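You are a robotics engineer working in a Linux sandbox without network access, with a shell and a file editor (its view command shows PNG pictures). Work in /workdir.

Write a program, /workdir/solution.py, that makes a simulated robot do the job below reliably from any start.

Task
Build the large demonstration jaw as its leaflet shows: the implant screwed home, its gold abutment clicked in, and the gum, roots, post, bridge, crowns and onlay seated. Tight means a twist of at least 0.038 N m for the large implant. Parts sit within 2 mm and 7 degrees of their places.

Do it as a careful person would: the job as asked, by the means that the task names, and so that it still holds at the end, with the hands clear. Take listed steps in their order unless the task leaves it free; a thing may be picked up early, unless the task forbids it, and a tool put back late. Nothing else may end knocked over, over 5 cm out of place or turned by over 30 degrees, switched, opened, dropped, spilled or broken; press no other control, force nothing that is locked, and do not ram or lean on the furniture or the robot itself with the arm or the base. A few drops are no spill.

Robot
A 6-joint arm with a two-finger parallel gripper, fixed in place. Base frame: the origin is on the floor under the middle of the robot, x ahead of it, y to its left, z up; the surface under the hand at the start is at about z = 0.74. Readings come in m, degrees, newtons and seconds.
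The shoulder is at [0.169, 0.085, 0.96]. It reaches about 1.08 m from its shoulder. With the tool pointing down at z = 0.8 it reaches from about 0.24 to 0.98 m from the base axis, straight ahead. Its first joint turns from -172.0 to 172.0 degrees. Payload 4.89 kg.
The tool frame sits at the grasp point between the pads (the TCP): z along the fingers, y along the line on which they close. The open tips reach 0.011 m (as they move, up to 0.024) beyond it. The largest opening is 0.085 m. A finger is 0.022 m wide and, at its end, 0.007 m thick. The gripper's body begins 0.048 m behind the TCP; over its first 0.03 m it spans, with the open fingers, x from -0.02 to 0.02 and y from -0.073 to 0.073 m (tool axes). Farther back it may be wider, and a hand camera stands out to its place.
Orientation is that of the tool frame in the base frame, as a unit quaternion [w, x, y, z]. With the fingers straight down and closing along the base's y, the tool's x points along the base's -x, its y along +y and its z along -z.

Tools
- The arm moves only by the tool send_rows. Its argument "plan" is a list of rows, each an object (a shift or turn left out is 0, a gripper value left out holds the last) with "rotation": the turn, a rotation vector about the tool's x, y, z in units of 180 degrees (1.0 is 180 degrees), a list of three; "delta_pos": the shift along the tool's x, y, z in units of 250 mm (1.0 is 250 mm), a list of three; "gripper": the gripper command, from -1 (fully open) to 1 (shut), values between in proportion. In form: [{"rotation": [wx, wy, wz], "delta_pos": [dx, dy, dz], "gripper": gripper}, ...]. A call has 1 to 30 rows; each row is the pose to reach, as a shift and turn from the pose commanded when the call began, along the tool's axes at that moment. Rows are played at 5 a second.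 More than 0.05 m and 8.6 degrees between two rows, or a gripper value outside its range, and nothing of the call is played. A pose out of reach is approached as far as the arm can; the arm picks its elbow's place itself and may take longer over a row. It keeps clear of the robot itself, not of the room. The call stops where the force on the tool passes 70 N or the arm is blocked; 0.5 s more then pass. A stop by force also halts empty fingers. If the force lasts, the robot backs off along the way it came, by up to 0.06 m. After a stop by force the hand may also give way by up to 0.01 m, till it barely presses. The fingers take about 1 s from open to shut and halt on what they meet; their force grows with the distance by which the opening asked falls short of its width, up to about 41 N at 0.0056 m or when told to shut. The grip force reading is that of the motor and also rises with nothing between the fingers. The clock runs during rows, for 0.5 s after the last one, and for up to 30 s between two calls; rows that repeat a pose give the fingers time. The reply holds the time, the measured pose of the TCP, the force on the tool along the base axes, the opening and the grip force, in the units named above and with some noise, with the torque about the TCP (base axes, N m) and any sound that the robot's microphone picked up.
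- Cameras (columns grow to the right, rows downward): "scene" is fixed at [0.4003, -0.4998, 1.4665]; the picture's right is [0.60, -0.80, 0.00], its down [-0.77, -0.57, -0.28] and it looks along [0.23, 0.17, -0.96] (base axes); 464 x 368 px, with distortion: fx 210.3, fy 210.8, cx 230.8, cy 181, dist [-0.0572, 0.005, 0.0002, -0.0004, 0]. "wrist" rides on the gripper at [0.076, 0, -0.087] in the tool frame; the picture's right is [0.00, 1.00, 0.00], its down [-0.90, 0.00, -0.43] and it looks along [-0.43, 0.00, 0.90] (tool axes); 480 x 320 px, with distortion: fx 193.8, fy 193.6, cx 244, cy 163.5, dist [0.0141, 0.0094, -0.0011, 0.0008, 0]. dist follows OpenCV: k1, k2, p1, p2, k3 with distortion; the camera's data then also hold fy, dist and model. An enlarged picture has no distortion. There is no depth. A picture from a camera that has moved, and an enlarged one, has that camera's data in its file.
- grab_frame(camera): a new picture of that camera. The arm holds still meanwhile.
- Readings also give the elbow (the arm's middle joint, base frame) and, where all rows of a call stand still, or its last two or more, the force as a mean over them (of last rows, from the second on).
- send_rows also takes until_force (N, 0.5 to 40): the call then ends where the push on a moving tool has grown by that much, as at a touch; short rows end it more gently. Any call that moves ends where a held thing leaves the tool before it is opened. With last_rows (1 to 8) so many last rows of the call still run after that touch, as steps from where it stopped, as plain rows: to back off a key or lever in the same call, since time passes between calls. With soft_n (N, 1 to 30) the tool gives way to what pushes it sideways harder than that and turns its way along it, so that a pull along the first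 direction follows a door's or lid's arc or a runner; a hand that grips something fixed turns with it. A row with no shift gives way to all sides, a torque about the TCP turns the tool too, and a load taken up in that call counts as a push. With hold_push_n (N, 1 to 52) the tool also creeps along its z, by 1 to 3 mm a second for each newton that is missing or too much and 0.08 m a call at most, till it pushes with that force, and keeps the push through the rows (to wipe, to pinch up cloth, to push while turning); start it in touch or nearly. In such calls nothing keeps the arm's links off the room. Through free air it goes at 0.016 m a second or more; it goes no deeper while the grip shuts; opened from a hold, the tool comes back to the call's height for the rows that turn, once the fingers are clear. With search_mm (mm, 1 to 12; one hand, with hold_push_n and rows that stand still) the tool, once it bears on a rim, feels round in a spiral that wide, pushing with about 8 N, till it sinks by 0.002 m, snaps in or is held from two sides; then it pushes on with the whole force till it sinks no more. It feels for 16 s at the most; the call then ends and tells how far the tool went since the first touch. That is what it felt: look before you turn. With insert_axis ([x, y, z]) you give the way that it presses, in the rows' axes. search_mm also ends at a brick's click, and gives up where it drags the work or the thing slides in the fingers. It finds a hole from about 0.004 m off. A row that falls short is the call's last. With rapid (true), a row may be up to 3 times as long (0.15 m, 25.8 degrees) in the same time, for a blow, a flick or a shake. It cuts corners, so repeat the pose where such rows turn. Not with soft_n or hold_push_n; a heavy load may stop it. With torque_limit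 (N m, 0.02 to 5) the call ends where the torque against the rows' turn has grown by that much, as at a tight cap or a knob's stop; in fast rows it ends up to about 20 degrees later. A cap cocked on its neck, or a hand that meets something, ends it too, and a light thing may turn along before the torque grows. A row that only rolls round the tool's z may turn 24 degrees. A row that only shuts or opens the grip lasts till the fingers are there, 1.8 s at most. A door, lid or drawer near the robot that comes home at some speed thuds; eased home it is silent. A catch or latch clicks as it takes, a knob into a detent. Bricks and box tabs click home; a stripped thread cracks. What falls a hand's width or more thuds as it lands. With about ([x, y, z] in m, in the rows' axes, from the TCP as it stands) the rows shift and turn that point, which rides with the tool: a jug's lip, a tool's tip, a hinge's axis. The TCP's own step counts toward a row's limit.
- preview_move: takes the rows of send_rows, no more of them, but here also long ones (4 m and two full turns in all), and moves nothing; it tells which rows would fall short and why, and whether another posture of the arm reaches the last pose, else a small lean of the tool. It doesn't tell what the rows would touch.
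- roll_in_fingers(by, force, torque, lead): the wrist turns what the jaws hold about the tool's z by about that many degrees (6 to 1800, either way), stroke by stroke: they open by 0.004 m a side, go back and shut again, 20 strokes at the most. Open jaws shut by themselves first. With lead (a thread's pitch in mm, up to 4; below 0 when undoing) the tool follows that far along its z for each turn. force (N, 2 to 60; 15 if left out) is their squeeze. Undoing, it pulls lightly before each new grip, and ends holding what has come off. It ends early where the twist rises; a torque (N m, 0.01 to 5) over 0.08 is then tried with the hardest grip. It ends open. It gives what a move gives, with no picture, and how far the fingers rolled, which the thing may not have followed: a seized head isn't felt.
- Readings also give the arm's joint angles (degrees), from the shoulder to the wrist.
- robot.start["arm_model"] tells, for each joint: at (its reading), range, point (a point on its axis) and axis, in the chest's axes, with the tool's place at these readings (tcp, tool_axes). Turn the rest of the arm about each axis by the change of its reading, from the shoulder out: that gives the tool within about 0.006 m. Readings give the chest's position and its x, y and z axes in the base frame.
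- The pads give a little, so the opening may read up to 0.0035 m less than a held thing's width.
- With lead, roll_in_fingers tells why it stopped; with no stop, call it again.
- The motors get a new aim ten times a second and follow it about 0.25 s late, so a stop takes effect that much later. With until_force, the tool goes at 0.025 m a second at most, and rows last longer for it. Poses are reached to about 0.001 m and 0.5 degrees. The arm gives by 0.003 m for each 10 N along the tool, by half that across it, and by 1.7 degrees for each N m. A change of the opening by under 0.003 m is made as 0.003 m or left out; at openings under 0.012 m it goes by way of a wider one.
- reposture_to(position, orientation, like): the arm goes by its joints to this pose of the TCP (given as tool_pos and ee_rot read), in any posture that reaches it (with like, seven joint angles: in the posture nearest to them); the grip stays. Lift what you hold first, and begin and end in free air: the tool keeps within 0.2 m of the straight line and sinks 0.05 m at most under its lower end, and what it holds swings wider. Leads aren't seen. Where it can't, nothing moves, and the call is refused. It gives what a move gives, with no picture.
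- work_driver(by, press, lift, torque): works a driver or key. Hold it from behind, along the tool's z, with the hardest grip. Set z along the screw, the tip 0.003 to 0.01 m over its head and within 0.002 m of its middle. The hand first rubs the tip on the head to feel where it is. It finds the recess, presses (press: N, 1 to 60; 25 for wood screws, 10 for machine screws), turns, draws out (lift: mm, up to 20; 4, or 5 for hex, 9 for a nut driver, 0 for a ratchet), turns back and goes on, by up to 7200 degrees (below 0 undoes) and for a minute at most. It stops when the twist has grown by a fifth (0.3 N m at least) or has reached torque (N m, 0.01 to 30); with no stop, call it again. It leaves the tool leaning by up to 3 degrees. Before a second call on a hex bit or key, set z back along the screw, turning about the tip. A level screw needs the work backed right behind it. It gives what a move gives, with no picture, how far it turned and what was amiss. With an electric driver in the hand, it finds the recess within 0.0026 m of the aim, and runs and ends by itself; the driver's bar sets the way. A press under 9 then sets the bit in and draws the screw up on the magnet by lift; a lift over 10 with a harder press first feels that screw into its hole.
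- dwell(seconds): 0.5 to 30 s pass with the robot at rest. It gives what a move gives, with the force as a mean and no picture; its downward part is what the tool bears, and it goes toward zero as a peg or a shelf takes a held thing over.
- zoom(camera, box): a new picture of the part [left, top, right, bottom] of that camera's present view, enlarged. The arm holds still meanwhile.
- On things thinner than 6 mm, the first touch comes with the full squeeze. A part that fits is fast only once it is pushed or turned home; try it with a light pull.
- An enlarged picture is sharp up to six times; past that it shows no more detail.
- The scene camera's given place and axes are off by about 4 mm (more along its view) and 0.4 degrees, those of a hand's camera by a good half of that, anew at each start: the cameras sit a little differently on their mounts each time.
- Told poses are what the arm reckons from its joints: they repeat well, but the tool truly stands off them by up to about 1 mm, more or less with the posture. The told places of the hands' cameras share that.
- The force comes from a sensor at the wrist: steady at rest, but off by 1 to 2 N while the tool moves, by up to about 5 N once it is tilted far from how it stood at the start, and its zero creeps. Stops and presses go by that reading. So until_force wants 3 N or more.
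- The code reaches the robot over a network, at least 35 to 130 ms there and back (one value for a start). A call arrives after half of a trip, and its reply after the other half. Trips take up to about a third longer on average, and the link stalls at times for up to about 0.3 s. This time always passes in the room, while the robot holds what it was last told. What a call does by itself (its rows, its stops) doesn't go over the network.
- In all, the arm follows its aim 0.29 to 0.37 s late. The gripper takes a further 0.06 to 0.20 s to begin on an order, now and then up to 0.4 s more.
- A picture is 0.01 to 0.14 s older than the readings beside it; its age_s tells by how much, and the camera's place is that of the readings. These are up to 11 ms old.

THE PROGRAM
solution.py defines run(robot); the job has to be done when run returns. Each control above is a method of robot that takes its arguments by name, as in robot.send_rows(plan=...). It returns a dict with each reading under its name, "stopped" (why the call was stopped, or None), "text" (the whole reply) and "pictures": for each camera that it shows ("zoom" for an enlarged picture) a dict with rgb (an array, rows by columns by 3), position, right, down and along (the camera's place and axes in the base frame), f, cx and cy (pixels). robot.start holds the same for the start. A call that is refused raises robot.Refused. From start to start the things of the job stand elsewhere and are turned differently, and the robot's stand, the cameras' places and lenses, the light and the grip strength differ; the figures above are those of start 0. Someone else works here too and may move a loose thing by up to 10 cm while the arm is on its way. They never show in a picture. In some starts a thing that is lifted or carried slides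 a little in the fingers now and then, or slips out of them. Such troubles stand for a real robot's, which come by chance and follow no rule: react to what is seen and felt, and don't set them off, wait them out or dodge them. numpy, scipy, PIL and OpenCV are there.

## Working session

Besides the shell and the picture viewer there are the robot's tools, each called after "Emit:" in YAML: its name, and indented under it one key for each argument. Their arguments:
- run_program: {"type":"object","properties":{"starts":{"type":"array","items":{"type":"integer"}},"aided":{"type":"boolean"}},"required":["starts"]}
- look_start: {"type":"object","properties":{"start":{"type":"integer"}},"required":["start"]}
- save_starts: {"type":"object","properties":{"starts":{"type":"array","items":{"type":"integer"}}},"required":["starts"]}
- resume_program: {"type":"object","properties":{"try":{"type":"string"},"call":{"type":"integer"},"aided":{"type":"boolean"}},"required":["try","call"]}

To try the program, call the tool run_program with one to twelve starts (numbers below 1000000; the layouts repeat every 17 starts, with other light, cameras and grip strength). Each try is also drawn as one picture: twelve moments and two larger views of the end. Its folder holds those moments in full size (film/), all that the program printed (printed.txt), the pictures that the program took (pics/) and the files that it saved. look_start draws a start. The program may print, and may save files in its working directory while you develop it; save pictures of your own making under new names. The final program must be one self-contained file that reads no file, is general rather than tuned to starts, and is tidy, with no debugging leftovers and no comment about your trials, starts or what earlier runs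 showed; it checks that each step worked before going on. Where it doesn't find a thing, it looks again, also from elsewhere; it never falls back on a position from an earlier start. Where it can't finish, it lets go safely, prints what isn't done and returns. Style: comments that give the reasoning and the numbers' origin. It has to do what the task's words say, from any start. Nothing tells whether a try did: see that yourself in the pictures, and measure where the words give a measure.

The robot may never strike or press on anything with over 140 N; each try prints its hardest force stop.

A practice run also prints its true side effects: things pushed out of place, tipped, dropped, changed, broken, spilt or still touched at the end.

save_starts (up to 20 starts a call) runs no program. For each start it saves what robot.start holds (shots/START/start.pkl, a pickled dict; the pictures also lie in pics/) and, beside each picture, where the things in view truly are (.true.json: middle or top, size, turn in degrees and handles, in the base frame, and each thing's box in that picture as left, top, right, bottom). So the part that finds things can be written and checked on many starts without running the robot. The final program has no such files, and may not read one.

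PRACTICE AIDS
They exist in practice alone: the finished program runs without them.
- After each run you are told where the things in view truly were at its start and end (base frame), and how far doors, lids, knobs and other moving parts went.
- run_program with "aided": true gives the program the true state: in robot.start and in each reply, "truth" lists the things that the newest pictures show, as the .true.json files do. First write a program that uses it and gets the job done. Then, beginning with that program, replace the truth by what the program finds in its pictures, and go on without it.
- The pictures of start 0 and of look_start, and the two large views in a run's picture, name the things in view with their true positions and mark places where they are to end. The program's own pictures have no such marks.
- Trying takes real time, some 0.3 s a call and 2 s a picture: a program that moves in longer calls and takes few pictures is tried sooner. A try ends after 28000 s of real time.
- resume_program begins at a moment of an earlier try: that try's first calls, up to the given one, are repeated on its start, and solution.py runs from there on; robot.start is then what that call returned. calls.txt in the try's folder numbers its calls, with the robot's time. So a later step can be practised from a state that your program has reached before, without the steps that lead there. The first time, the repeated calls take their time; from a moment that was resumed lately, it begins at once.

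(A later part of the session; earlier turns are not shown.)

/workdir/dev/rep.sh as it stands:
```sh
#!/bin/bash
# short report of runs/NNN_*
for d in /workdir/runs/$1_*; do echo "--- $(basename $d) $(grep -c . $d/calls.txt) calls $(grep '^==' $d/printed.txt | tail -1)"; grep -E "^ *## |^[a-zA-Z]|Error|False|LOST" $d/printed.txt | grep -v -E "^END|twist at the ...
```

Emit:
run_program:
  starts: [9,10,13,14,15,16,24,26,27,28,29,30]
  aided: true

```text
start 9: the program ran to its end; ended at 757 s after 455 calls; force stops 0; side effects: none; picture: runs/026_start9/film.png
truly, at the start (base frame, m): demonstration jaw block middle [0.673, -0.387, 0.769], turned -84.0 degrees; gum strip middle [0.793, -0.359, 0.745], turned -89.0 degrees; hollow canine root middle [0.688, -0.068, 0.763], turned 10.0 degrees; premolar root middle [0.749, -0.569, 0.769], turned -50.0 degrees; molar root middle [0.511, -0.337, 0.769], turned 167.0 degrees; drilled molar middle [0.517, -0.137, 0.769], turned 143.0 degrees; core post middle [0.57, -0.258, 0.776], turned -90.0 degrees; molar onlay middle [0.57, -0.539, 0.779], turned -90.0 degrees; large bridge middle [0.663, -0.216, 0.753], turned -159.0 degrees; large pointed crown middle [0.847, -0.507, 0.756], turned -15.0 degrees; large implant crown middle [0.801, -0.539, 0.753], turned 162.0 degrees; large implant middle [0.761, -0.162, 0.747], turned 141.0 degrees; implant abutment middle [0.57, -0.446, 0.779], turned -90.0 degrees; root rack middle [0.57, -0.375, 0.758], turned -90.0 degrees
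truly, at the end (base frame, m): demonstration jaw block middle [0.673, -0.387, 0.769], turned -84.0 degrees; gum strip middle [0.673, -0.388, 0.797], turned -84.0 degrees; molar onlay middle [0.68, -0.455, 0.823], turned -86.0 degrees; large bridge middle [0.674, -0.397, 0.82], turned -83.0 degrees; large pointed crown middle [0.666, -0.317, 0.822], turned -85.0 degrees; large implant crown middle [0.668, -0.341, 0.821], turned -85.0 degrees; large implant middle [0.668, -0.341, 0.786], turned 99.0 degrees; root rack middle [0.57, -0.375, 0.758], turned -90.0 degrees; address label middle [0.772, -0.045, 0.815], turned -90.0 degrees; label feeder middle [0.806, -0.045, 0.777], turned -90.0 degrees; blue mailer right inner wall middle [0.63, 0.013, 0.741], turned to 0.0 degrees (shut 90.0, open 0.0); demonstration jaw leaflet middle [0.99, -0.352, 0.873], turned -94.0 degrees; blue mailer right wall top middle [0.63, 0.045, 0.741], turned to 0.0 degrees (shut 90.0, open 0.0)
truly, parts that move: blue mailer right front ear turns from 90 (shut) to 0 (open) degrees: -0 at the start, -0 to -0 on the way, -0 at the end; blue mailer right wall top turns from 90 (shut) to 0 (open) degrees: 0 at the start, 0 to 0 on the way, 0 at the end; blue mailer right outer wall turns from 90 (shut) to 0 (open) degrees: -0 at the start, -0 to -0 on the way, -0 at the end; blue mailer right inner wall turns from 90 (shut) to 0 (open) degrees: 0 at the start, 0 to 0 on the way, 0 at the end; blue mailer right lid wing turns from 90 (shut) to 0 (open) degrees: 0 at the start, 0 to 0 on the way, 0 at the end

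start 10: the program ran to its end; ended at 884 s after 516 calls; force stops 0; side effects: none; picture: runs/026_start10/film.png
truly, at the start (base frame, m): demonstration jaw block middle [0.609, -0.464, 0.769], turned -88.0 degrees; gum strip middle [0.714, -0.502, 0.745], turned -84.0 degrees; hollow canine root middle [0.609, -0.319, 0.763], turned -25.0 degrees; premolar root middle [0.636, -0.627, 0.769], turned -73.0 degrees; molar root middle [0.8, -0.445, 0.769], turned -11.0 degrees; drilled molar middle [0.442, -0.357, 0.769], turned 60.0 degrees; core post middle [0.51, -0.385, 0.776], turned -89.0 degrees; molar onlay middle [0.514, -0.666, 0.779], turned -89.0 degrees; large bridge middle [0.574, -0.215, 0.753], turned 44.0 degrees; large pointed crown middle [0.58, -0.64, 0.756], turned 135.0 degrees; large implant crown middle [0.713, -0.659, 0.753], turned -9.0 degrees; large implant middle [0.446, -0.6, 0.747], turned 131.0 degrees; implant abutment middle [0.513, -0.573, 0.779], turned -89.0 degrees
truly, at the end (base frame, m): demonstration jaw block middle [0.608, -0.465, 0.769], turned -88.0 degrees; gum strip middle [0.608, -0.465, 0.797], turned -88.0 degrees; hollow canine root middle [0.605, -0.395, 0.784], turned 93.0 degrees; drilled molar middle [0.611, -0.533, 0.79], turned -88.0 degrees; molar onlay middle [0.611, -0.534, 0.823], turned -90.0 degrees; large bridge middle [0.608, -0.474, 0.82], turned -87.0 degrees; large pointed crown middle [0.605, -0.394, 0.822], turned -87.0 degrees; large implant crown middle [0.607, -0.419, 0.822], turned -88.0 degrees; root rack middle [0.512, -0.502, 0.758], turned -89.0 degrees; address label middle [0.722, -0.145, 0.815], turned -90.0 degrees; label feeder middle [0.756, -0.145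, 0.777], turned -90.0 degrees; blue mailer right inner wall middle [0.58, -0.087, 0.741], turned to 0.0 degrees (shut 90.0, open 0.0); blue mailer right wall top middle [0.58, -0.055, 0.741], turned to 0.0 degrees (shut 90.0, open 0.0); blue mailer right outer wall middle [0.58, -0.023, 0.741], turned to -0.0 degrees (shut 90.0, open 0.0); blue mailer right front ear middle [0.493, -0.016, 0.741], turned to -0.0 degrees (shut 90.0, open 0.0); blue mailer right back ear middle [0.667, -0.016, 0.741], turned to 0.0 degrees (shut 90.0, open 0.0)
truly, parts that move: blue mailer right front ear turns from 90 (shut) to 0 (open) degrees: -0 at the start, -0 to -0 on the way, -0 at the end; blue mailer right outer wall turns from 90 (shut) to 0 (open) degrees: -0 at the start, -0 to -0 on the way, -0 at the end; blue mailer right wall top turns from 90 (shut) to 0 (open) degrees: 0 at the start, 0 to 0 on the way, 0 at the end; blue mailer right inner wall turns from 90 (shut) to 0 (open) degrees: 0 at the start, 0 to 0 on the way, 0 at the end; blue mailer right back ear turns from 90 (shut) to 0 (open) degrees: 0 at the start, 0 to 0 on the way, 0 at the end; blue mailer right lid wing turns from 90 (shut) to 0 (open) degrees: 0 at the start, 0 to 0 on the way, 0 at the end

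start 13: the program ran to its end; ended at 828 s after 475 calls; force stops 0; side effects: none; picture: runs/026_start13/film.png
truly, at the start (base frame, m): demonstration jaw block middle [0.536, -0.466, 0.769], turned -96.0 degrees; gum strip middle [0.653, -0.483, 0.745], turned -92.0 degrees; hollow canine root middle [0.358, -0.399, 0.763], turned 112.0 degrees; premolar root middle [0.357, -0.556, 0.769], turned -8.0 degrees; molar root middle [0.477, -0.281, 0.769], turned -169.0 degrees; drilled molar middle [0.653, -0.319, 0.769], turned 46.0 degrees; core post middle [0.42, -0.358, 0.776], turned -90.0 degrees; molar onlay middle [0.42, -0.639, 0.779], turned -90.0 degrees; large bridge middle [0.476, -0.221, 0.753], turned 11.0 degrees; large pointed crown middle [0.356, -0.644, 0.756], turned 103.0 degrees; large implant crown middle [0.714, -0.42, 0.753], turned 176.0 degrees; large implant middle [0.63, -0.262, 0.747], turned 22.0 degrees; implant abutment middle [0.42, -0.546, 0.779], turned -90.0 degrees
truly, at the end (base frame, m): demonstration jaw block middle [0.535, -0.465, 0.769], turned -95.0 degrees; gum strip middle [0.535, -0.465, 0.797], turned -95.0 degrees; hollow canine root middle [0.542, -0.396, 0.784], turned -95.0 degrees; molar onlay middle [0.529, -0.533, 0.823], turned -98.0 degrees; large bridge middle [0.534, -0.474, 0.82], turned -95.0 degrees; large pointed crown middle [0.542, -0.395, 0.822], turned -94.0 degrees; large implant crown middle [0.54, -0.42, 0.821], turned -95.0 degrees; root rack middle [0.42, -0.475, 0.758], turned -90.0 degrees; address label middle [0.622, -0.145, 0.815], turned -90.0 degrees; label feeder middle [0.656, -0.145, 0.777], turned -90.0 degrees; blue mailer right inner wall middle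 [0.48, -0.087, 0.741], turned to 0.0 degrees (shut 90.0, open 0.0); demonstration jaw leaflet middle [0.864, -0.378, 0.873], turned -85.0 degrees; blue mailer right wall top middle [0.48, -0.055, 0.741], turned to 0.0 degrees (shut 90.0, open 0.0); blue mailer right outer wall middle [0.48, -0.023, 0.741], turned to -0.0 degrees (shut 90.0, open 0.0); blue mailer right front ear middle [0.393, -0.016, 0.741], turned to -0.0 degrees (shut 90.0, open 0.0)
truly, parts that move: blue mailer right outer wall turns from 90 (shut) to 0 (open) degrees: -0 at the start, -0 to -0 on the way, -0 at the end; blue mailer right wall top turns from 90 (shut) to 0 (open) degrees: 0 at the start, 0 to 0 on the way, 0 at the end; blue mailer right front ear turns from 90 (shut) to 0 (open) degrees: -0 at the start, -0 to -0 on the way, -0 at the end; blue mailer right inner wall turns from 90 (shut) to 0 (open) degrees: 0 at the start, 0 to 0 on the way, 0 at the end; blue mailer right back ear turns from 90 (shut) to 0 (open) degrees: 0 at the start, 0 to 0 on the way, 0 at the end

start 14: the program ran to its end; ended at 798 s after 472 calls; force stops 0; side effects: none; picture: runs/026_start14/film.png
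truly, at the start (base frame, m): demonstration jaw block middle [0.559, -0.38, 0.769], turned -93.0 degrees; gum strip middle [0.651, -0.386, 0.745], turned -86.0 degrees; hollow canine root middle [0.713, -0.499, 0.763], turned 32.0 degrees; premolar root middle [0.421, -0.332, 0.769], turned -66.0 degrees; molar root middle [0.404, -0.564, 0.769], turned 38.0 degrees; drilled molar middle [0.409, -0.412, 0.769], turned 179.0 degrees; core post middle [0.47, -0.308, 0.776], turned -90.0 degrees; molar onlay middle [0.47, -0.589, 0.779], turned -90.0 degrees; large bridge middle [0.666, -0.219, 0.753], turned 166.0 degrees; large pointed crown middle [0.785, -0.423, 0.756], turned 21.0 degrees; large implant crown middle [0.648, -0.542, 0.753], turned -21.0 degrees; large implant middle [0.758, -0.291, 0.747], turned 89.0 degrees; implant abutment middle [0.47, -0.496, 0.779], turned -90.0 degrees; root rack middle [0.47, -0.425, 0.758], turned -90.0 degrees
truly, at the end (base frame, m): demonstration jaw block middle [0.559, -0.38, 0.769], turned -93.0 degrees; gum strip middle [0.559, -0.38, 0.797], turned -93.0 degrees; hollow canine root middle [0.563, -0.31, 0.784], turned -93.0 degrees; molar onlay middle [0.556, -0.448, 0.823], turned -94.0 degrees; large bridge middle [0.559, -0.389, 0.82], turned -93.0 degrees; large pointed crown middle [0.563, -0.309, 0.822], turned -93.0 degrees; large implant crown middle [0.562, -0.333, 0.822], turned -93.0 degrees; large implant middle [0.562, -0.334, 0.786], turned 90.0 degrees; root rack middle [0.47, -0.425, 0.758], turned -90.0 degrees; address label middle [0.672, -0.095, 0.815], turned -90.0 degrees; label feeder middle [0.706, -0.095, 0.777], turned -90.0 degrees; blue mailer right inner wall middle [0.53,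 -0.037, 0.741], turned to 0.0 degrees (shut 90.0, open 0.0); blue mailer right outer wall middle [0.53, 0.027, 0.741], turned to -0.0 degrees (shut 90.0, open 0.0); blue mailer right front ear middle [0.443, 0.034, 0.741], turned to -0.0 degrees (shut 90.0, open 0.0); demonstration jaw leaflet middle [0.921, -0.328, 0.873], turned -92.0 degrees
truly, parts that move: blue mailer right front ear turns from 90 (shut) to 0 (open) degrees: -0 at the start, -0 to -0 on the way, -0 at the end; blue mailer front wall turns from 90 (shut) to 0 (open) degrees: 0 at the start, 0 to 0 on the way, 0 at the end; blue mailer right outer wall turns from 90 (shut) to 0 (open) degrees: -0 at the start, -0 to -0 on the way, -0 at the end; blue mailer right inner wall turns from 90 (shut) to 0 (open) degrees: 0 at the start, 0 to 0 on the way, 0 at the end; blue mailer right wall top turns from 90 (shut) to 0 (open) degrees: 0 at the start, 0 to 0 on the way, 0 at the end; blue mailer right back ear turns from 90 (shut) to 0 (open) degrees: 0 at the start, 0 to 0 on the way, 0 at the end; blue mailer right lid wing turns from 90 (shut) to 0 (open) degrees: 0 at the start, 0 to 0 on the way, 0 at the end

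start 15: the program ran to its end; ended at 739 s after 429 calls; force stops 0; side effects: none; picture: runs/026_start15/film.png
truly, at the start (base frame, m): demonstration jaw block middle [0.581, -0.514, 0.769], turned -91.0 degrees; gum strip middle [0.694, -0.594, 0.745], turned -102.0 degrees; hollow canine root middle [0.75, -0.427, 0.763], turned -164.0 degrees; premolar root middle [0.512, -0.555, 0.769], turned -161.0 degrees; molar root middle [0.413, -0.529, 0.769], turned -67.0 degrees; drilled molar middle [0.395, -0.637, 0.769], turned 62.0 degrees; core post middle [0.47, -0.408, 0.776], turned -90.0 degrees; molar onlay middle [0.47, -0.689, 0.779], turned -90.0 degrees; large bridge middle [0.457, -0.261, 0.753], turned -36.0 degrees; large pointed crown middle [0.54, -0.71, 0.756], turned 106.0 degrees; large implant crown middle [0.453, -0.744, 0.753], turned -70.0 degrees; large implant middle [0.731, -0.575, 0.753], turned -7.0 degrees; address label middle [0.672, -0.195, 0.815], turned -90.0 degrees; blue mailer right outer wall middle [0.53, -0.073, 0.741], turned to -0.0 degrees (shut 90.0, open 0.0); blue mailer middle [0.53, 0.04, 0.741], turned -90.0 degrees; blue mailer right back ear middle [0.617, -0.066, 0.741], turned to 0.0 degrees (shut 90.0, open 0.0)
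truly, at the end (base frame, m): demonstration jaw block middle [0.58, -0.514, 0.769], turned -91.0 degrees; gum strip middle [0.58, -0.514, 0.797], turned -91.0 degrees; hollow canine root middle [0.581, -0.444, 0.784], turned -91.0 degrees; molar onlay middle [0.579, -0.582, 0.823], turned -92.0 degrees; large bridge middle [0.58, -0.523, 0.82], turned -90.0 degrees; large pointed crown middle [0.58, -0.444, 0.822], turned -92.0 degrees; large implant crown middle [0.581, -0.468, 0.821], turned -91.0 degrees; large implant middle [0.581, -0.468, 0.786], turned 89.0 degrees; root rack middle [0.47, -0.525, 0.758], turned -90.0 degrees; address label middle [0.672, -0.195, 0.815], turned -90.0 degrees; label feeder middle [0.706, -0.195, 0.777], turned -90.0 degrees; demonstration jaw leaflet middle [0.918, -0.441, 0.873], turned -88.0 degrees
truly, parts that move: blue mailer right outer wall turns from 90 (shut) to 0 (open) degrees: -0 at the start, -0 to -0 on the way, -0 at the end; blue mailer right back ear turns from 90 (shut) to 0 (open) degrees: 0 at the start, 0 to 0 on the way, 0 at the end; blue mailer right front ear turns from 90 (shut) to 0 (open) degrees: -0 at the start, -0 to -0 on the way, -0 at the end; blue mailer right wall top turns from 90 (shut) to 0 (open) degrees: 0 at the start, 0 to 0 on the way, 0 at the end; blue mailer right inner wall turns from 90 (shut) to 0 (open) degrees: 0 at the start, 0 to 0 on the way, 0 at the end; blue mailer right lid wing turns from 90 (shut) to 0 (open) degrees: 0 at the start, 0 to 0 on the way, 0 at the end

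start 16: the program ran to its end; ended at 652 s after 484 calls; force stops 0; side effects: none; picture: runs/026_start16/film.png
truly, at the start (base frame, m): demonstration jaw block middle [0.685, -0.475, 0.769], turned -90.0 degrees; gum strip middle [0.798, -0.466, 0.745], turned -82.0 degrees; hollow canine root middle [0.624, -0.616, 0.763], turned 124.0 degrees; premolar root middle [0.507, -0.654, 0.769], turned 55.0 degrees; molar root middle [0.678, -0.285, 0.769], turned 4.0 degrees; drilled molar middle [0.711, -0.635, 0.769], turned -120.0 degrees; core post middle [0.57, -0.358, 0.776], turned -90.0 degrees; molar onlay middle [0.57, -0.639, 0.779], turned -90.0 degrees; large bridge middle [0.761, -0.294, 0.753], turned 84.0 degrees; large pointed crown middle [0.779, -0.615, 0.756], turned 47.0 degrees; large implant crown middle [0.506, -0.603, 0.753], turned 68.0 degrees; large implant middle [0.617, -0.359, 0.747], turned 89.0 degrees; implant abutment middle [0.57, -0.546, 0.779], turned -90.0 degrees; address label middle [0.772, -0.145, 0.815], turned -90.0 degrees; blue mailer right inner wall middle [0.63, -0.087, 0.741], turned to 0.0 degrees (shut 90.0, open 0.0); blue mailer right wall top middle [0.63, -0.055, 0.741], turned to 0.0 degrees (shut 90.0, open 0.0)
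truly, at the end (base frame, m): demonstration jaw block middle [0.685, -0.475, 0.769], turned -90.0 degrees; gum strip middle [0.798, -0.466, 0.745], turned -82.0 degrees; hollow canine root middle [0.624, -0.616, 0.763], turned 124.0 degrees; premolar root middle [0.507, -0.654, 0.769], turned 55.0 degrees; molar root middle [0.678, -0.285, 0.769], turned 4.0 degrees; drilled molar middle [0.711, -0.635, 0.769], turned -120.0 degrees; core post middle [0.57, -0.356, 0.776], turned -90.0 degrees; molar onlay middle [0.57, -0.638, 0.779], turned -90.0 degrees; large bridge middle [0.761, -0.294, 0.753], turned 84.0 degrees; large pointed crown middle [0.779, -0.615, 0.756], turned 47.0 degrees; large implant crown middle [0.506, -0.603, 0.753], turned 68.0 degrees; large implant middle [0.617, -0.359, 0.747], turned 89.0 degrees; implant abutment middle [0.57, -0.544, 0.779], turned -90.0 degrees; root rack middle [0.57, -0.474, 0.758], turned -90.0 degrees; address label middle [0.772, -0.145, 0.815], turned -90.0 degrees; label feeder middle [0.806, -0.145, 0.777], turned -90.0 degrees
truly, parts that move: blue mailer right inner wall turns from 90 (shut) to 0 (open) degrees: 0 at the start, 0 to 0 on the way, 0 at the end; blue mailer right wall top turns from 90 (shut) to 0 (open) degrees: 0 at the start, 0 to 0 on the way, 0 at the end; blue mailer right front ear turns from 90 (shut) to 0 (open) degrees: -0 at the start, -0 to -0 on the way, -0 at the end; blue mailer right outer wall turns from 90 (shut) to 0 (open) degrees: -0 at the start, -0 to -0 on the way, -0 at the end; blue mailer right back ear turns from 90 (shut) to 0 (open) degrees: 0 at the start, 0 to 0 on the way, 0 at the end; blue mailer right lid wing turns from 90 (shut) to 0 (open) degrees: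 0 at the start, 0 to 0 on the way, 0 at the end

start 24: the program ran to its end; ended at 1053 s after 682 calls; force stops 0; side effects: none; picture: runs/026_start24/film.png
truly, at the start (base frame, m): demonstration jaw block middle [0.576, -0.44, 0.769], turned -88.0 degrees; gum strip middle [0.691, -0.418, 0.745], turned -89.0 degrees; hollow canine root middle [0.771, -0.42, 0.763], turned 167.0 degrees; premolar root middle [0.417, -0.486, 0.769], turned 53.0 degrees; molar root middle [0.415, -0.204, 0.769], turned -129.0 degrees; drilled molar middle [0.492, -0.186, 0.769], turned -152.0 degrees; core post middle [0.487, -0.363, 0.776], turned -91.0 degrees; molar onlay middle [0.481, -0.644, 0.779], turned -91.0 degrees; large bridge middle [0.587, -0.226, 0.753], turned 132.0 degrees; large pointed crown middle [0.757, -0.596, 0.756], turned 67.0 degrees; large implant crown middle [0.415, -0.667, 0.753], turned -161.0 degrees; large implant middle [0.695, -0.555, 0.747], turned 71.0 degrees; implant abutment middle [0.483, -0.551, 0.779], turned -91.0 degrees; root rack middle [0.485, -0.48, 0.758], turned -91.0 degrees
truly, at the end (base frame, m): demonstration jaw block middle [0.575, -0.44, 0.769], turned -88.0 degrees; gum strip middle [0.575, -0.44, 0.797], turned -88.0 degrees; hollow canine root middle [0.572, -0.37, 0.784], turned 92.0 degrees; drilled molar middle [0.577, -0.508, 0.79], turned -89.0 degrees; molar onlay middle [0.576, -0.508, 0.823], turned -90.0 degrees; large bridge middle [0.575, -0.449, 0.82], turned -88.0 degrees; large pointed crown middle [0.573, -0.37, 0.822], turned -88.0 degrees; large implant crown middle [0.573, -0.394, 0.822], turned -88.0 degrees; large implant middle [0.573, -0.394, 0.786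], turned 96.0 degrees; root rack middle [0.485, -0.48, 0.758], turned -91.0 degrees; address label middle [0.672, -0.145, 0.815], turned -90.0 degrees; label feeder middle [0.706, -0.145, 0.777], turned -90.0 degrees; blue mailer right inner wall middle [0.53, -0.087, 0.741], turned to 0.0 degrees (shut 90.0, open 0.0); blue mailer right wall top middle [0.53, -0.055, 0.741], turned to 0.0 degrees (shut 90.0, open 0.0); blue mailer right outer wall middle [0.53, -0.023, 0.741], turned to -0.0 degrees (shut 90.0, open 0.0); blue mailer right back ear middle [0.617, -0.016, 0.741], turned to 0.0 degrees (shut 90.0, open 0.0)
truly, parts that move: blue mailer right front ear turns from 90 (shut) to 0 (open) degrees: -0 at the start, -0 to -0 on the way, -0 at the end; blue mailer front wall turns from 90 (shut) to 0 (open) degrees: 0 at the start, 0 to 0 on the way, 0 at the end; blue mailer right outer wall turns from 90 (shut) to 0 (open) degrees: -0 at the start, -0 to -0 on the way, -0 at the end; blue mailer right inner wall turns from 90 (shut) to 0 (open) degrees: 0 at the start, 0 to 0 on the way, 0 at the end; blue mailer right wall top turns from 90 (shut) to 0 (open) degrees: 0 at the start, 0 to 0 on the way, 0 at the end; blue mailer right back ear turns from 90 (shut) to 0 (open) degrees: 0 at the start, 0 to 0 on the way, 0 at the end; blue mailer right lid wing turns from 90 (shut) to 0 (open) degrees: 0 at the start, 0 to 0 on the way, 0 at the end

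start 26: the program ran to its end; ended at 929 s after 550 calls; force stops 0; side effects: none; picture: runs/026_start26/film.png
truly, at the start (base frame, m): demonstration jaw block middle [0.673, -0.387, 0.769], turned -84.0 degrees; gum strip middle [0.793, -0.359, 0.745], turned -89.0 degrees; hollow canine root middle [0.688, -0.068, 0.763], turned 10.0 degrees; premolar root middle [0.749, -0.569, 0.769], turned -50.0 degrees; molar root middle [0.511, -0.337, 0.769], turned 167.0 degrees; drilled molar middle [0.517, -0.137, 0.769], turned 143.0 degrees; core post middle [0.57, -0.258, 0.776], turned -90.0 degrees; molar onlay middle [0.57, -0.539, 0.779], turned -90.0 degrees; large bridge middle [0.663, -0.216, 0.753], turned -159.0 degrees; large pointed crown middle [0.847, -0.507, 0.756], turned -15.0 degrees; large implant crown middle [0.801, -0.539, 0.753], turned 162.0 degrees; large implant middle [0.761, -0.162, 0.747], turned 141.0 degrees; implant abutment middle [0.57, -0.446, 0.779], turned -90.0 degrees; blue mailer right inner wall middle [0.63, 0.013, 0.741], turned to 0.0 degrees (shut 90.0, open 0.0); address label middle [0.772, -0.045, 0.815], turned -90.0 degrees; blue mailer right wall top middle [0.63, 0.045, 0.741], turned to 0.0 degrees (shut 90.0, open 0.0)
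truly, at the end (base frame, m): demonstration jaw block middle [0.673, -0.387, 0.769], turned -84.0 degrees; gum strip middle [0.673, -0.387, 0.797], turned -84.0 degrees; drilled molar middle [0.679, -0.455, 0.79], turned -86.0 degrees; molar onlay middle [0.679, -0.455, 0.823], turned -86.0 degrees; large bridge middle [0.673, -0.397, 0.82], turned -84.0 degrees; large pointed crown middle [0.666, -0.317, 0.822], turned -84.0 degrees; large implant crown middle [0.668, -0.342, 0.822], turned -85.0 degrees; large implant middle [0.668, -0.341, 0.786], turned 100.0 degrees; root rack middle [0.57, -0.375, 0.758], turned -90.0 degrees; address label middle [0.772, -0.045, 0.815], turned -90.0 degrees; label feeder middle [0.806, -0.045, 0.777], turned -90.0 degrees; blue mailer right inner wall middle [0.63, 0.013, 0.741], turned to 0.0 degrees (shut 90.0, open 0.0); demonstration jaw leaflet middle [0.99, -0.352, 0.873], turned -94.0 degrees
truly, parts that move: blue mailer right inner wall turns from 90 (shut) to 0 (open) degrees: 0 at the start, 0 to 0 on the way, 0 at the end; blue mailer right wall top turns from 90 (shut) to 0 (open) degrees: 0 at the start, 0 to 0 on the way, 0 at the end; blue mailer right front ear turns from 90 (shut) to 0 (open) degrees: -0 at the start, -0 to -0 on the way, -0 at the end; blue mailer right outer wall turns from 90 (shut) to 0 (open) degrees: -0 at the start, -0 to -0 on the way, -0 at the end; blue mailer right lid wing turns from 90 (shut) to 0 (open) degrees: 0 at the start, 0 to 0 on the way, 0 at the end; blue mailer front wall turns from 90 (shut) to 0 (open) degrees: 0 at the start, 0 to 0 on the way, 0 at the end; blue mailer lid turns from 90 (shut) to 0 (open) degrees: -0 at the start, -0 to -0 on the way, -0 at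 the end

start 27: the program ran to its end; ended at 1187 s after 702 calls; force stops 0; side effects: none; picture: runs/026_start27/film.png
truly, at the start (base frame, m): demonstration jaw block middle [0.609, -0.464, 0.769], turned -88.0 degrees; gum strip middle [0.714, -0.502, 0.745], turned -84.0 degrees; hollow canine root middle [0.609, -0.319, 0.763], turned -25.0 degrees; premolar root middle [0.636, -0.627, 0.769], turned -73.0 degrees; molar root middle [0.8, -0.445, 0.769], turned -11.0 degrees; drilled molar middle [0.442, -0.357, 0.769], turned 60.0 degrees; core post middle [0.51, -0.385, 0.776], turned -89.0 degrees; molar onlay middle [0.514, -0.666, 0.779], turned -89.0 degrees; large bridge middle [0.574, -0.215, 0.753], turned 44.0 degrees; large pointed crown middle [0.58, -0.64, 0.756], turned 135.0 degrees; large implant crown middle [0.713, -0.659, 0.753], turned -9.0 degrees; large implant middle [0.446, -0.6, 0.747], turned 131.0 degrees; root rack middle [0.512, -0.502, 0.758], turned -89.0 degrees
truly, at the end (base frame, m): demonstration jaw block middle [0.609, -0.463, 0.769], turned -88.0 degrees; gum strip middle [0.609, -0.464, 0.797], turned -88.0 degrees; hollow canine root middle [0.606, -0.394, 0.784], turned 93.0 degrees; premolar root middle [0.607, -0.441, 0.79], turned 93.0 degrees; molar root middle [0.61, -0.499, 0.79], turned 92.0 degrees; drilled molar middle [0.611, -0.532, 0.79], turned -88.0 degrees; molar onlay middle [0.514, -0.667, 0.779], turned -89.0 degrees; large bridge middle [0.609, -0.473, 0.82], turned -87.0 degrees; large pointed crown middle [0.607, -0.394, 0.822], turned -89.0 degrees; large implant crown middle [0.665, -0.552, 0.752], turned 13.0 degrees; large implant middle [0.607, -0.417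, 0.786], turned 96.0 degrees; implant abutment middle [0.607, -0.418, 0.811], turned -88.0 degrees; root rack middle [0.512, -0.502, 0.758], turned -89.0 degrees; address label middle [0.722, -0.145, 0.815], turned -90.0 degrees; label feeder middle [0.756, -0.145, 0.777], turned -90.0 degrees; blue mailer right inner wall middle [0.58, -0.087, 0.741], turned to 0.0 degrees (shut 90.0, open 0.0)
truly, parts that move: blue mailer right front ear turns from 90 (shut) to 0 (open) degrees: -0 at the start, -0 to -0 on the way, -0 at the end; blue mailer right outer wall turns from 90 (shut) to 0 (open) degrees: -0 at the start, -0 to -0 on the way, -0 at the end; blue mailer right wall top turns from 90 (shut) to 0 (open) degrees: 0 at the start, 0 to 0 on the way, 0 at the end; blue mailer front wall turns from 90 (shut) to 0 (open) degrees: 0 at the start, 0 to 0 on the way, 0 at the end; blue mailer right inner wall turns from 90 (shut) to 0 (open) degrees: 0 at the start, 0 to 0 on the way, 0 at the end; blue mailer right back ear turns from 90 (shut) to 0 (open) degrees: 0 at the start, 0 to 0 on the way, 0 at the end; blue mailer right lid wing turns from 90 (shut) to 0 (open) degrees: 0 at the start, 0 to 0 on the way, 0 at the end; blue mailer lid turns from 90 (shut) to 0 (open) degrees: -0 at the start, -0 to -0 on the way, -0 at the end

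start 28: the program ran to its end; ended at 1002 s after 611 calls; force stops 0; side effects: none; picture: runs/026_start28/film.png
truly, at the start (base frame, m): demonstration jaw block middle [0.597, -0.416, 0.769], turned -91.0 degrees; gum strip middle [0.697, -0.395, 0.745], turned -87.0 degrees; hollow canine root middle [0.734, -0.421, 0.751], turned 167.0 degrees; premolar root middle [0.413, -0.481, 0.769], turned -177.0 degrees; molar root middle [0.598, -0.192, 0.769], turned 91.0 degrees; drilled molar middle [0.594, -0.244, 0.769], turned 57.0 degrees; core post middle [0.51, -0.232, 0.776], turned -90.0 degrees; molar onlay middle [0.512, -0.514, 0.779], turned -90.0 degrees; large bridge middle [0.668, -0.209, 0.753], turned -84.0 degrees; large pointed crown middle [0.764, -0.437, 0.756], turned 134.0 degrees; large implant crown middle [0.425, -0.307, 0.753], turned 30.0 degrees; large implant middle [0.445, -0.538, 0.747], turned -161.0 degrees; implant abutment middle [0.511, -0.42, 0.779], turned -90.0 degrees; root rack middle [0.511, -0.35, 0.758], turned -90.0 degrees; address label middle [0.672, -0.045, 0.815], turned -90.0 degrees; blue mailer right inner wall middle [0.53, 0.013, 0.741], turned to 0.0 degrees (shut 90.0, open 0.0)
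truly, at the end (base frame, m): demonstration jaw block middle [0.597, -0.416, 0.769], turned -91.0 degrees; gum strip middle [0.597, -0.415, 0.797], turned -91.0 degrees; hollow canine root middle [0.598, -0.345, 0.784], turned -91.0 degrees; molar onlay middle [0.595, -0.484, 0.823], turned -93.0 degrees; large bridge middle [0.596, -0.425, 0.82], turned -91.0 degrees; large pointed crown middle [0.598, -0.345, 0.822], turned -90.0 degrees; large implant crown middle [0.598, -0.369, 0.822], turned -91.0 degrees; large implant middle [0.598, -0.369, 0.786], turned 122.0 degrees; root rack middle [0.513, -0.35, 0.758], turned -90.0 degrees; address label middle [0.672, -0.045, 0.815], turned -90.0 degrees; label feeder middle [0.706, -0.045, 0.777], turned -90.0 degrees; demonstration jaw leaflet middle [0.914, -0.352, 0.873], turned -95.0 degrees; blue mailer right inner wall middle [0.53, 0.013, 0.741], turned to 0.0 degrees (shut 90.0, open 0.0); blue mailer right wall top middle [0.53, 0.045, 0.741], turned to 0.0 degrees (shut 90.0, open 0.0)
truly, parts that move: blue mailer right inner wall turns from 90 (shut) to 0 (open) degrees: 0 at the start, 0 to 0 on the way, 0 at the end; blue mailer right wall top turns from 90 (shut) to 0 (open) degrees: 0 at the start, 0 to 0 on the way, 0 at the end; blue mailer right front ear turns from 90 (shut) to 0 (open) degrees: -0 at the start, -0 to -0 on the way, -0 at the end; blue mailer right back ear turns from 90 (shut) to 0 (open) degrees: 0 at the start, 0 to 0 on the way, 0 at the end; blue mailer right lid wing turns from 90 (shut) to 0 (open) degrees: 0 at the start, 0 to 0 on the way, 0 at the end; blue mailer right outer wall turns from 90 (shut) to 0 (open) degrees: -0 at the start, -0 to -0 on the way, -0 at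 the end

start 29: the program ran to its end; ended at 833 s after 552 calls; force stops 0; side effects: none; picture: runs/026_start29/film.png
truly, at the start (base frame, m): demonstration jaw block middle [0.518, -0.554, 0.769], turned -97.0 degrees; gum strip middle [0.633, -0.57, 0.745], turned -87.0 degrees; hollow canine root middle [0.469, -0.767, 0.763], turned -174.0 degrees; premolar root middle [0.372, -0.628, 0.769], turned -168.0 degrees; molar root middle [0.357, -0.71, 0.769], turned -2.0 degrees; drilled molar middle [0.42, -0.598, 0.774], turned -90.0 degrees; core post middle [0.42, -0.458, 0.776], turned -90.0 degrees; molar onlay middle [0.42, -0.739, 0.779], turned -90.0 degrees; large bridge middle [0.617, -0.382, 0.753], turned -33.0 degrees; large pointed crown middle [0.346, -0.479, 0.756], turned 99.0 degrees; large implant crown middle [0.356, -0.79, 0.753], turned 21.0 degrees; large implant middle [0.664, -0.753, 0.747], turned 35.0 degrees; implant abutment middle [0.42, -0.646, 0.779], turned -90.0 degrees; address label middle [0.622, -0.245, 0.815], turned -90.0 degrees; label feeder middle [0.656, -0.245, 0.777], turned -90.0 degrees; blue mailer right inner wall middle [0.48, -0.187, 0.741], turned to 0.0 degrees (shut 90.0, open 0.0)
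truly, at the end (base frame, m): demonstration jaw block middle [0.517, -0.553, 0.769], turned -97.0 degrees; gum strip middle [0.517, -0.553, 0.797], turned -97.0 degrees; hollow canine root middle [0.525, -0.484, 0.784], turned 83.0 degrees; drilled molar middle [0.509, -0.621, 0.79], turned -97.0 degrees; molar onlay middle [0.509, -0.622, 0.823], turned -98.0 degrees; large bridge middle [0.516, -0.563, 0.82], turned -96.0 degrees; large pointed crown middle [0.525, -0.484, 0.822], turned -97.0 degrees; large implant crown middle [0.523, -0.508, 0.822], turned -96.0 degrees; large implant middle [0.522, -0.508, 0.786], turned 87.0 degrees; root rack middle [0.42, -0.575, 0.758], turned -90.0 degrees; address label middle [0.622, -0.245, 0.815], turned -90.0 degrees; label feeder middle [0.656, -0.245, 0.777], turned -90.0 degrees; blue mailer right inner wall middle [0.48, -0.187, 0.741], turned to 0.0 degrees (shut 90.0, open 0.0); demonstration jaw leaflet middle [0.824, -0.553, 0.873], turned -92.0 degrees; blue mailer right wall top middle [0.48, -0.155, 0.741], turned to 0.0 degrees (shut 90.0, open 0.0); blue mailer right outer wall middle [0.48, -0.123, 0.741], turned to -0.0 degrees (shut 90.0, open 0.0)
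truly, parts that move: blue mailer right inner wall turns from 90 (shut) to 0 (open) degrees: 0 at the start, 0 to 0 on the way, 0 at the end; blue mailer right front ear turns from 90 (shut) to 0 (open) degrees: -0 at the start, -0 to -0 on the way, -0 at the end; blue mailer right outer wall turns from 90 (shut) to 0 (open) degrees: -0 at the start, -0 to -0 on the way, -0 at the end; blue mailer right wall top turns from 90 (shut) to 0 (open) degrees: 0 at the start, 0 to 0 on the way, 0 at the end; blue mailer right back ear turns from 90 (shut) to 0 (open) degrees: 0 at the start, 0 to 0 on the way, 0 at the end; blue mailer front wall turns from 90 (shut) to 0 (open) degrees: 0 at the start, 0 to 0 on the way, 0 at the end; blue mailer back wall turns from 90 (shut) to 0 (open) degrees: -0 at the start, -0 to -0 on the way, -0 at the end; blue mailer tuck flap turns from 90 (shut) to 0 (open) degrees: -0 at the start, -0 to -0 on the way, -0 at the end

start 30: the program ran to its end; ended at 843 s after 474 calls; force stops 0; side effects: none; picture: runs/026_start30/film.png
truly, at the start (base frame, m): demonstration jaw block middle [0.536, -0.466, 0.769], turned -96.0 degrees; gum strip middle [0.653, -0.483, 0.745], turned -92.0 degrees; hollow canine root middle [0.358, -0.399, 0.763], turned 112.0 degrees; premolar root middle [0.357, -0.556, 0.769], turned -8.0 degrees; molar root middle [0.477, -0.281, 0.769], turned -169.0 degrees; drilled molar middle [0.653, -0.319, 0.769], turned 46.0 degrees; molar onlay middle [0.42, -0.639, 0.779], turned -90.0 degrees; large bridge middle [0.476, -0.221, 0.753], turned 11.0 degrees; large pointed crown middle [0.356, -0.644, 0.756], turned 103.0 degrees; large implant crown middle [0.714, -0.42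, 0.753], turned 176.0 degrees; large implant middle [0.63, -0.262, 0.747], turned 22.0 degrees; implant abutment middle [0.42, -0.546, 0.779], turned -90.0 degrees; root rack middle [0.42, -0.475, 0.758], turned -90.0 degrees
truly, at the end (base frame, m): demonstration jaw block middle [0.536, -0.465, 0.769], turned -96.0 degrees; gum strip middle [0.536, -0.465, 0.797], turned -96.0 degrees; hollow canine root middle [0.542, -0.396, 0.784], turned -96.0 degrees; molar onlay middle [0.528, -0.534, 0.823], turned -97.0 degrees; large bridge middle [0.534, -0.475, 0.82], turned -95.0 degrees; large pointed crown middle [0.543, -0.396, 0.822], turned -95.0 degrees; large implant crown middle [0.54, -0.42, 0.821], turned -96.0 degrees; root rack middle [0.42, -0.475, 0.758], turned -90.0 degrees; blue mailer right inner wall middle [0.48, -0.087, 0.741], turned to 0.0 degrees (shut 90.0, open 0.0); demonstration jaw leaflet middle [0.864, -0.378, 0.873], turned -85.0 degrees; blue mailer right wall top middle [0.48, -0.055, 0.741], turned to 0.0 degrees (shut 90.0, open 0.0); blue mailer right outer wall middle [0.48, -0.023, 0.741], turned to -0.0 degrees (shut 90.0, open 0.0)
truly, parts that move: blue mailer right outer wall turns from 90 (shut) to 0 (open) degrees: -0 at the start, -0 to -0 on the way, -0 at the end; blue mailer right wall top turns from 90 (shut) to 0 (open) degrees: 0 at the start, 0 to 0 on the way, 0 at the end; blue mailer right front ear turns from 90 (shut) to 0 (open) degrees: -0 at the start, -0 to -0 on the way, -0 at the end; blue mailer right inner wall turns from 90 (shut) to 0 (open) degrees: 0 at the start, 0 to 0 on the way, 0 at the end; blue mailer right back ear turns from 90 (shut) to 0 (open) degrees: 0 at the start, 0 to 0 on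 the way, 0 at the end; blue mailer right lid wing turns from 90 (shut) to 0 (open) degrees: 0 at the start, 0 to 0 on the way, 0 at the end
```

```bash
cd /workdir; dev/rep.sh 026 200 24
```

```text
--- 026_start10 516 calls == implant crown True call 514 t 880 real 892
The jaw is built.
--- 026_start13 475 calls == implant crown True call 473 t 824 real 861
The jaw is built.
--- 026_start14 472 calls == implant crown True call 470 t 794 real 832
The jaw is built.
--- 026_start15 429 calls == implant crown True call 427 t 735 real 834
The jaw is built.
--- 026_start16 484 calls == implant False call 482 t 650 real 740
Stopped: the implant could not be seated. Not done: implant, gum, canine root, premolar root, molar root, drilled molar, post, abutment, bridge, pointed crown, implant crown, onlay
--- 026_start24 682 calls == implant crown True call 680 t 1049 real 1248
The jaw is built.
--- 026_start26 550 calls == implant crown True call 548 t 925 real 976
bridge: it slipped out of the fingers
The jaw is built.
--- 026_start27 702 calls == implant crown False call 700 t 1184 real 1329
   ## MOVED large pointed crown [ 75. -22.   0.] tilt 0 call 356
  sight pointed crown ['6'] False
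pointed crown: the pointed crown has moved
   ## 439 send_rows stopped in row 24: the held thing left the tool; the commanded pose is now the measured one [] []
implant crown: the arm was stopped on its way (stopped in row 24: the held thing left the tool; the commanded pose is now the measured one)
implant crown: there is no way to take hold of it
survey 520 mount [ 1.6 -0.1 -2.7] [('implant crown', 'err [-156.2  215.2   33.4] yaw -20 tilt 94/131')]
 inspect implant crown ['25/25', '23/26', '33/33', '30/32'] LOST
implant crown: the implant crown is not where it was thought to be
survey 563 mount [ 1.6 -0.1 -2.7] [('implant crown', 'err [-152.5  -67.    36.1] yaw 79 tilt 94/0')]
 inspect implant crown ['20/25', '20/25', '26/25', '27/28'] LOST
implant crown: the implant crown is not where it was thought to be
survey 606 mount [ 1.6 -0.1 -2.7] [('implant crown', 'err [-154.2  119.7   36.4] yaw 67 tilt 94/0')]
 inspect implant crown ['19/20', '19/22', '23/22', '17/20'] LOST
implant crown: the implant crown is not where it was thought to be
survey 650 mount [ 1.6 -0.1 -2.7] [('implant crown', 'err [-153.9   26.4   34.1] yaw -12 tilt 94/130')]
 inspect implant crown ['27/31', '26/30', '32/33', '26/30'] LOST
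implant crown: the implant crown is not where it was thought to be
survey 693 mount [ 1.6 -0.1 -2.7] [('implant crown', 'err [-48.  173.1  50.1] yaw -9 tilt 94/131')]
implant crown: there is no way to take hold of it
Stopped: the implant crown could not be seated. Not done: implant crown, onlay
--- 026_start28 611 calls == implant crown True call 609 t 998 real 1052
gum: there is no way to take hold of it
The jaw is built.
--- 026_start29 552 calls == implant crown True call 550 t 830 real 883
   ## MOVED large pointed crown [ 7. 75.  0.] tilt 0 call 338
pointed crown: the fingers did not close on the pointed crown
The jaw is built.
--- 026_start30 474 calls == implant crown True call 472 t 839 real 873
The jaw is built.
--- 026_start9 455 calls == implant crown True call 453 t 753 real 765
The jaw is built.
```

```bash
cd /workdir; head -40 runs/026_start16/printed.txt | cut -c1-180; echo; grep -n -E "plan|^==|survey" runs/026_start24/printed.txt | cut -c1-150; echo;  sed -n '/== implant True/,/== gum/p' runs/026_start28/printed.txt | cut -c1-180
```

```text
  glance block ['69'] [-0.   0.3  0. ] 0.09
survey 50 mount [ 0.6 -0.  -1.8] []
 inspect implant ['59/60'] [-117.   -67.7    6.7] err [ 1.1  0.7 -0.8] yaw 149 tilt 84/85 call 56
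  plan implant None 0s
 inspect post ['74/74'] [-118.1 -115.5   35.9] err [ 0.3  0.8 -0.6] yaw 1 tilt 0/0 call 62
  plan post (array([-117.3, -114.9,   23. ]), '0') 0s
  glance post ['74'] [ 0.6 -1.7  0. ] 0.32
  hold 12.9 of 12.4 lean 1 call 67
  glance rack ['65'] [-0.1 -0.   0. ] 0.03
  in hand ['86/87/86'] [-0.2  0.2 -0.1] [ 0.4  0.8 -0. ] err [ 1.4 -1.  -0.4] yaw 0 tilt 1/1
  lower True [0.3 0.1 0.1] short 0.0 [ 0.2 -0.3  1.5] call 74
  sight rack ['63'] [ 0.  -0.6  0. ]
 inspect implant ['54/53', '54/53'] [-116.   -68.     6.5] err [ 0.8 -0.3 -1. ] yaw 149 tilt 84/84 call 83
  plan implant None 0s
 inspect post ['68/68'] [-117.6 -114.8   36.3] err [ 1.  -0.6 -0.2] yaw 2 tilt 0/1 call 89
  plan post (array([-117.2, -115.1,   23. ]), '0') 0s
  glance post ['74'] [0.1 0.2 0. ] 0.66
  hold 12.9 of 12.4 lean 1 call 94
  glance rack ['64'] [-0.1  0.1  0. ] 0.00
  in hand ['85/84/85'] [-0.8  0.2 -0.2] [ 0.  -0.1  0.1] err [ 1.  -1.4 -0.2] yaw 2 tilt 1/0
  lower True [ 0.7 -0.3  0.5] short 0.0 [ 0.6 -0.3  1.2] call 101
  sight rack ['67'] [ 0.1 -0.9  0. ]
 inspect implant ['52/52', '51/52'] [-115.8  -68.1    6.3] err [ 0.7 -0.5 -1.2] yaw 149 tilt 84/85 call 110
  plan implant None 0s
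 inspect post ['68/68'] [-117.3 -115.3   36.5] err [ 1.5 -1.   0. ] yaw 2 tilt 0/1 call 116
  plan post (array([-117.3, -115.1,   23. ]), '0') 0s
  glance post ['74'] [0.2 0.1 0. ] 0.50
  hold 12.3 of 12.4 lean 1 call 121
  glance rack ['66'] [-0.1 -0.   0. ] 0.08
  in hand ['87/88/88'] [-0.2  0.2 -0.1] [ 0.3 -0.1  0. ] err [ 0.9 -0.9 -0.1] yaw 2 tilt 1/0
  lower True [0.  0.1 0.5] short 0.0 [-0.1 -0.2  1.3] call 128
  sight rack ['64'] [ 0.  -0.4  0. ]
 inspect implant ['53/53', '53/53'] [-115.9  -68.     6.9] err [ 0.8 -0.4 -0.6] yaw 149 tilt 84/85 call 137
  plan implant None 0s
 inspect post ['64/64'] [-117.3 -115.1   36.3] err [ 0.7 -0.9 -0.2] yaw 1 tilt 0/0 call 143
  plan post (array([-117.3, -115.4,   23. ]), '0') 0s
  glance post ['73'] [ 0.1 -0.   0. ] 0.41
  hold 12.9 of 12.4 lean 1 call 148
  glance rack ['66'] [ 0.1 -0.   0. ] 0.11
  in hand ['85/86/86'] [-0.4  0.2 -0.2] [0.  0.2 0. ] err [ 0.7 -1.3 -0.7] yaw 1 tilt 0/0

2:survey 50 mount [-0.5 -1.5 -3. ] []
3: inspect implant ['56/56'] [118.6 116.4   7.2] err [ 0.6 -0.3  0.1] yaw 151 tilt 84/84 call 56
4:  plan implant (array([ 14.3, -90.8,   7.9]), '0') 0s
5:  glance implant ['45'] [-0.2 -0.  -0. ] 0.37
11: inspect implant ['77/77'] [ 14.5 -90.5  29.5] err [ 0.7 -0.3  0.4] yaw 176 tilt 0/0 call 78
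12:  glance implant ['81'] [-0.2  0.1  0. ] 0.05
20: inspect implant ['75/75'] seat [-0.2 -0.5  0.3] 0.3 err [-0.2 -0.2 -0.3] yaw 176 tilt 0/0 call 106
21:== implant True call 106 t 264 real 475
29:== gum True call 134 t 298 real 503
38:== canine root True call 162 t 337 real 533
47:== premolar root True call 189 t 381 real 565
56:== molar root True call 216 t 424 real 599
65:== drilled molar True call 243 t 462 real 630
74:== post True call 270 t 495 real 656
84:== abutment True call 298 t 529 real 685
86:  plan bridge (array([ 41.1, 146.9,   0. ]), '0') 0s
99:== bridge True call 346 t 615 real 744
101:  plan pointed crown (array([-36.5,  83.7,   0. ]), '0') 0s
114:== pointed crown True call 393 t 693 real 802
115: inspect implant crown ['81/81', '57/58'] [ 222.7 -165.9   13.9] err [ 0.3 -0.6  0.8] yaw 0 tilt 0/0 call 399
116:  glance implant crown ['88'] [-0.1 -0.1  0. ] 0.06
122: inspect implant crown ['84/84', '61/59'] seat [-0.8  0.2  2.1] 0.6 err [ 0.1 -0.8  1. ] yaw -1 tilt 0/0 call 450
124:  glance implant crown ['87'] [ 0.1  0.3 -0. ] 0.28
130: inspect implant crown ['77/78', '59/60'] seat [-0.  -0.1  1.8] 0.8 err [ 0.5 -0.6  0.7] yaw -0 tilt 0/1 call 473
132:  glance implant crown ['87'] [0.2 0.1 0. ] 0.06
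138: inspect implant crown ['77/77', '60/61'] seat [0.1 0.  1.8] 0.8 err [ 0.6 -0.5  0.6] yaw 0 tilt 0/1 call 496
139:== implant crown True call 496 t 826 real 1004
148:== onlay True call 523 t 859 real 1029
150:== bridge True call 529 t 864 real 1033
152:== pointed crown True call 535 t 870 real 1037
153: inspect implant crown ['85/85', '60/58'] seat [ 0.3 -0.2  2.2] 1.0 err [ 0.4 -0.5  1.1] yaw 0 tilt 0/1 call 541
155:  glance implant crown ['88'] [ 0.   0.2 -0. ] 0.14
161: inspect implant crown ['81/82', '61/59'] seat [ 0.1 -0.2  1.9] 0.6 err [ 0.5 -0.7  0.8] yaw 1 tilt 0/1 call 564
163:  glance implant crown ['87'] [ 0.2 -0.   0. ] 0.16
169: inspect implant crown ['78/77', '62/61'] seat [ 0.1 -0.1  2. ] 0.9 err [-0.2 -0.7  0.8] yaw -0 tilt 0/1 call 587
171:  glance implant crown ['87'] [0.  0.2 0. ] 0.30
177: inspect implant crown ['83/84', '62/61'] seat [0.2 0.3 2.2] 0.6 err [-0.3 -0.8  1. ] yaw -1 tilt 0/0 call 610
179:  glance implant crown ['87'] [-0.1  0.5 -0. ] 0.45
185: inspect implant crown ['85/85', '61/61'] seat [0.  0.3 2. ] 0.6 err [-0.2 -0.7  0.8] yaw -0 tilt 0/1 call 634
187:  glance implant crown ['87'] [0. 0. 0.] 0.33
193: inspect implant crown ['84/85', '61/61'] seat [ 0.  -0.   1.9] 0.5 err [ 0.6 -0.5  0.7] yaw -0 tilt 0/0 call 657
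195:  glance implant crown ['86'] [-0.1 -0.   0. ] 0.48
201: inspect implant crown ['87/87', '61/61'] seat [0.  0.1 1.8] 0.5 err [ 0.5 -0.6  0.7] yaw -0 tilt 0/1 call 680
202:== implant crown True call 680 t 1049 real 1248
204:END implant [-0.1 -0.4 -0. ] -176.0 0
214:END implant crown [-0.1 -0.6  0.5] 0.0 0

== implant True call 107 t 268 real 479
 inspect gum ['74/75', '39/38'] [-22.9  99.2   4.8] err [-0.6 -0.4  0.1] yaw -0 tilt 0/0 call 113
 inspect canine root ['85/91'] [  2.2 137.4  11.2] err [-0.  -0.4  0.5] yaw -4 tilt 99/99 call 119
  plan canine root None 0s
 inspect pointed crown ['78/75', '58/63'] [ 17.6 167.6  15.9] err [-0.2 -0.5  0.2] yaw -1 tilt 0/0 call 127
  plan pointed crown (array([138.1,  84.2,  -0. ]), '0') 0s
  glance pointed crown ['83'] [ 0.1 -0.  -0. ] 2.29
  hold 24.4 of 25.0 lean 35 call 132
  in hand ['72/73/73'] [ 0.2 -0.1 -0.2] [ 0.2  0.1 -0. ] err [0.3 0.6 1.1] yaw 1 tilt 1/0
  lower True [-0.1  0.1  0.6] short 0.0 [-0.8  0.2  0.2] call 138
 inspect gum ['74/74', '37/37'] [-22.9  99.3   4.9] err [-0.5 -0.4  0.2] yaw -0 tilt 0/1 call 146
 inspect canine root ['87/87'] [  2.3 137.5  11.5] err [ 0.1 -0.5  0.8] yaw -3 tilt 99/99 call 152
  plan canine root None 1s
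gum: there is no way to take hold of it
survey 190 mount [-1.1  1.2 -2.4] []
 inspect gum ['71/70', '41/41'] [-22.7  99.4   4.7] err [-0.4 -0.6 -0. ] yaw -0 tilt 0/0 call 196
 inspect canine root ['88/91'] [  2.  137.7  11.2] err [ 0.3 -0.2  0.5] yaw 32 tilt 99/98 call 202
  plan canine root (array([ -52.8, -160.8,    3.5]), '83') 2s
  glance canine root ['94'] [-0.2 -0.4  0. ] 0.09
  hold 19.6 of 19.7 lean 35 call 208
  in hand ['87/88/89'] [-0.1 -0.   0.3] [-0.   0.3  0.1] err [-0.3 -0.4  0.1] yaw -39 tilt 83/82
  lower True [ 0.1 -0.3  0.7] short 0.2 [-1.2 -0.6  0.5] call 215
 inspect gum ['71/71', '40/40'] [-22.6  99.4   4.7] err [-0.4 -0.7  0. ] yaw -0 tilt 0/1 call 224
  glance gum ['71'] [-0.2  0.  -0. ] 0.01
  hold 46.0 of 45.2 lean 0 call 229
  glance block ['79'] [-0.3  0.  -0. ] 0.02
  in hand ['72/72/72'] [-0.  -0.2  0.1] [ 0.   0.4 -0.2] err [ 0.  -0.5  0.9] yaw -0 tilt 0/0
  lower True [ 0.5  0.1 -0.1] short 0.0 [-0.5  0.3 -0.4] call 237
 inspect gum ['72/72', '36/36'] seat [0.4 0.3 0.1] 0.7 err [-0.4 -0.1  0.1] yaw -1 tilt 0/1 call 246
== gum True call 246 t 501 real 665
```

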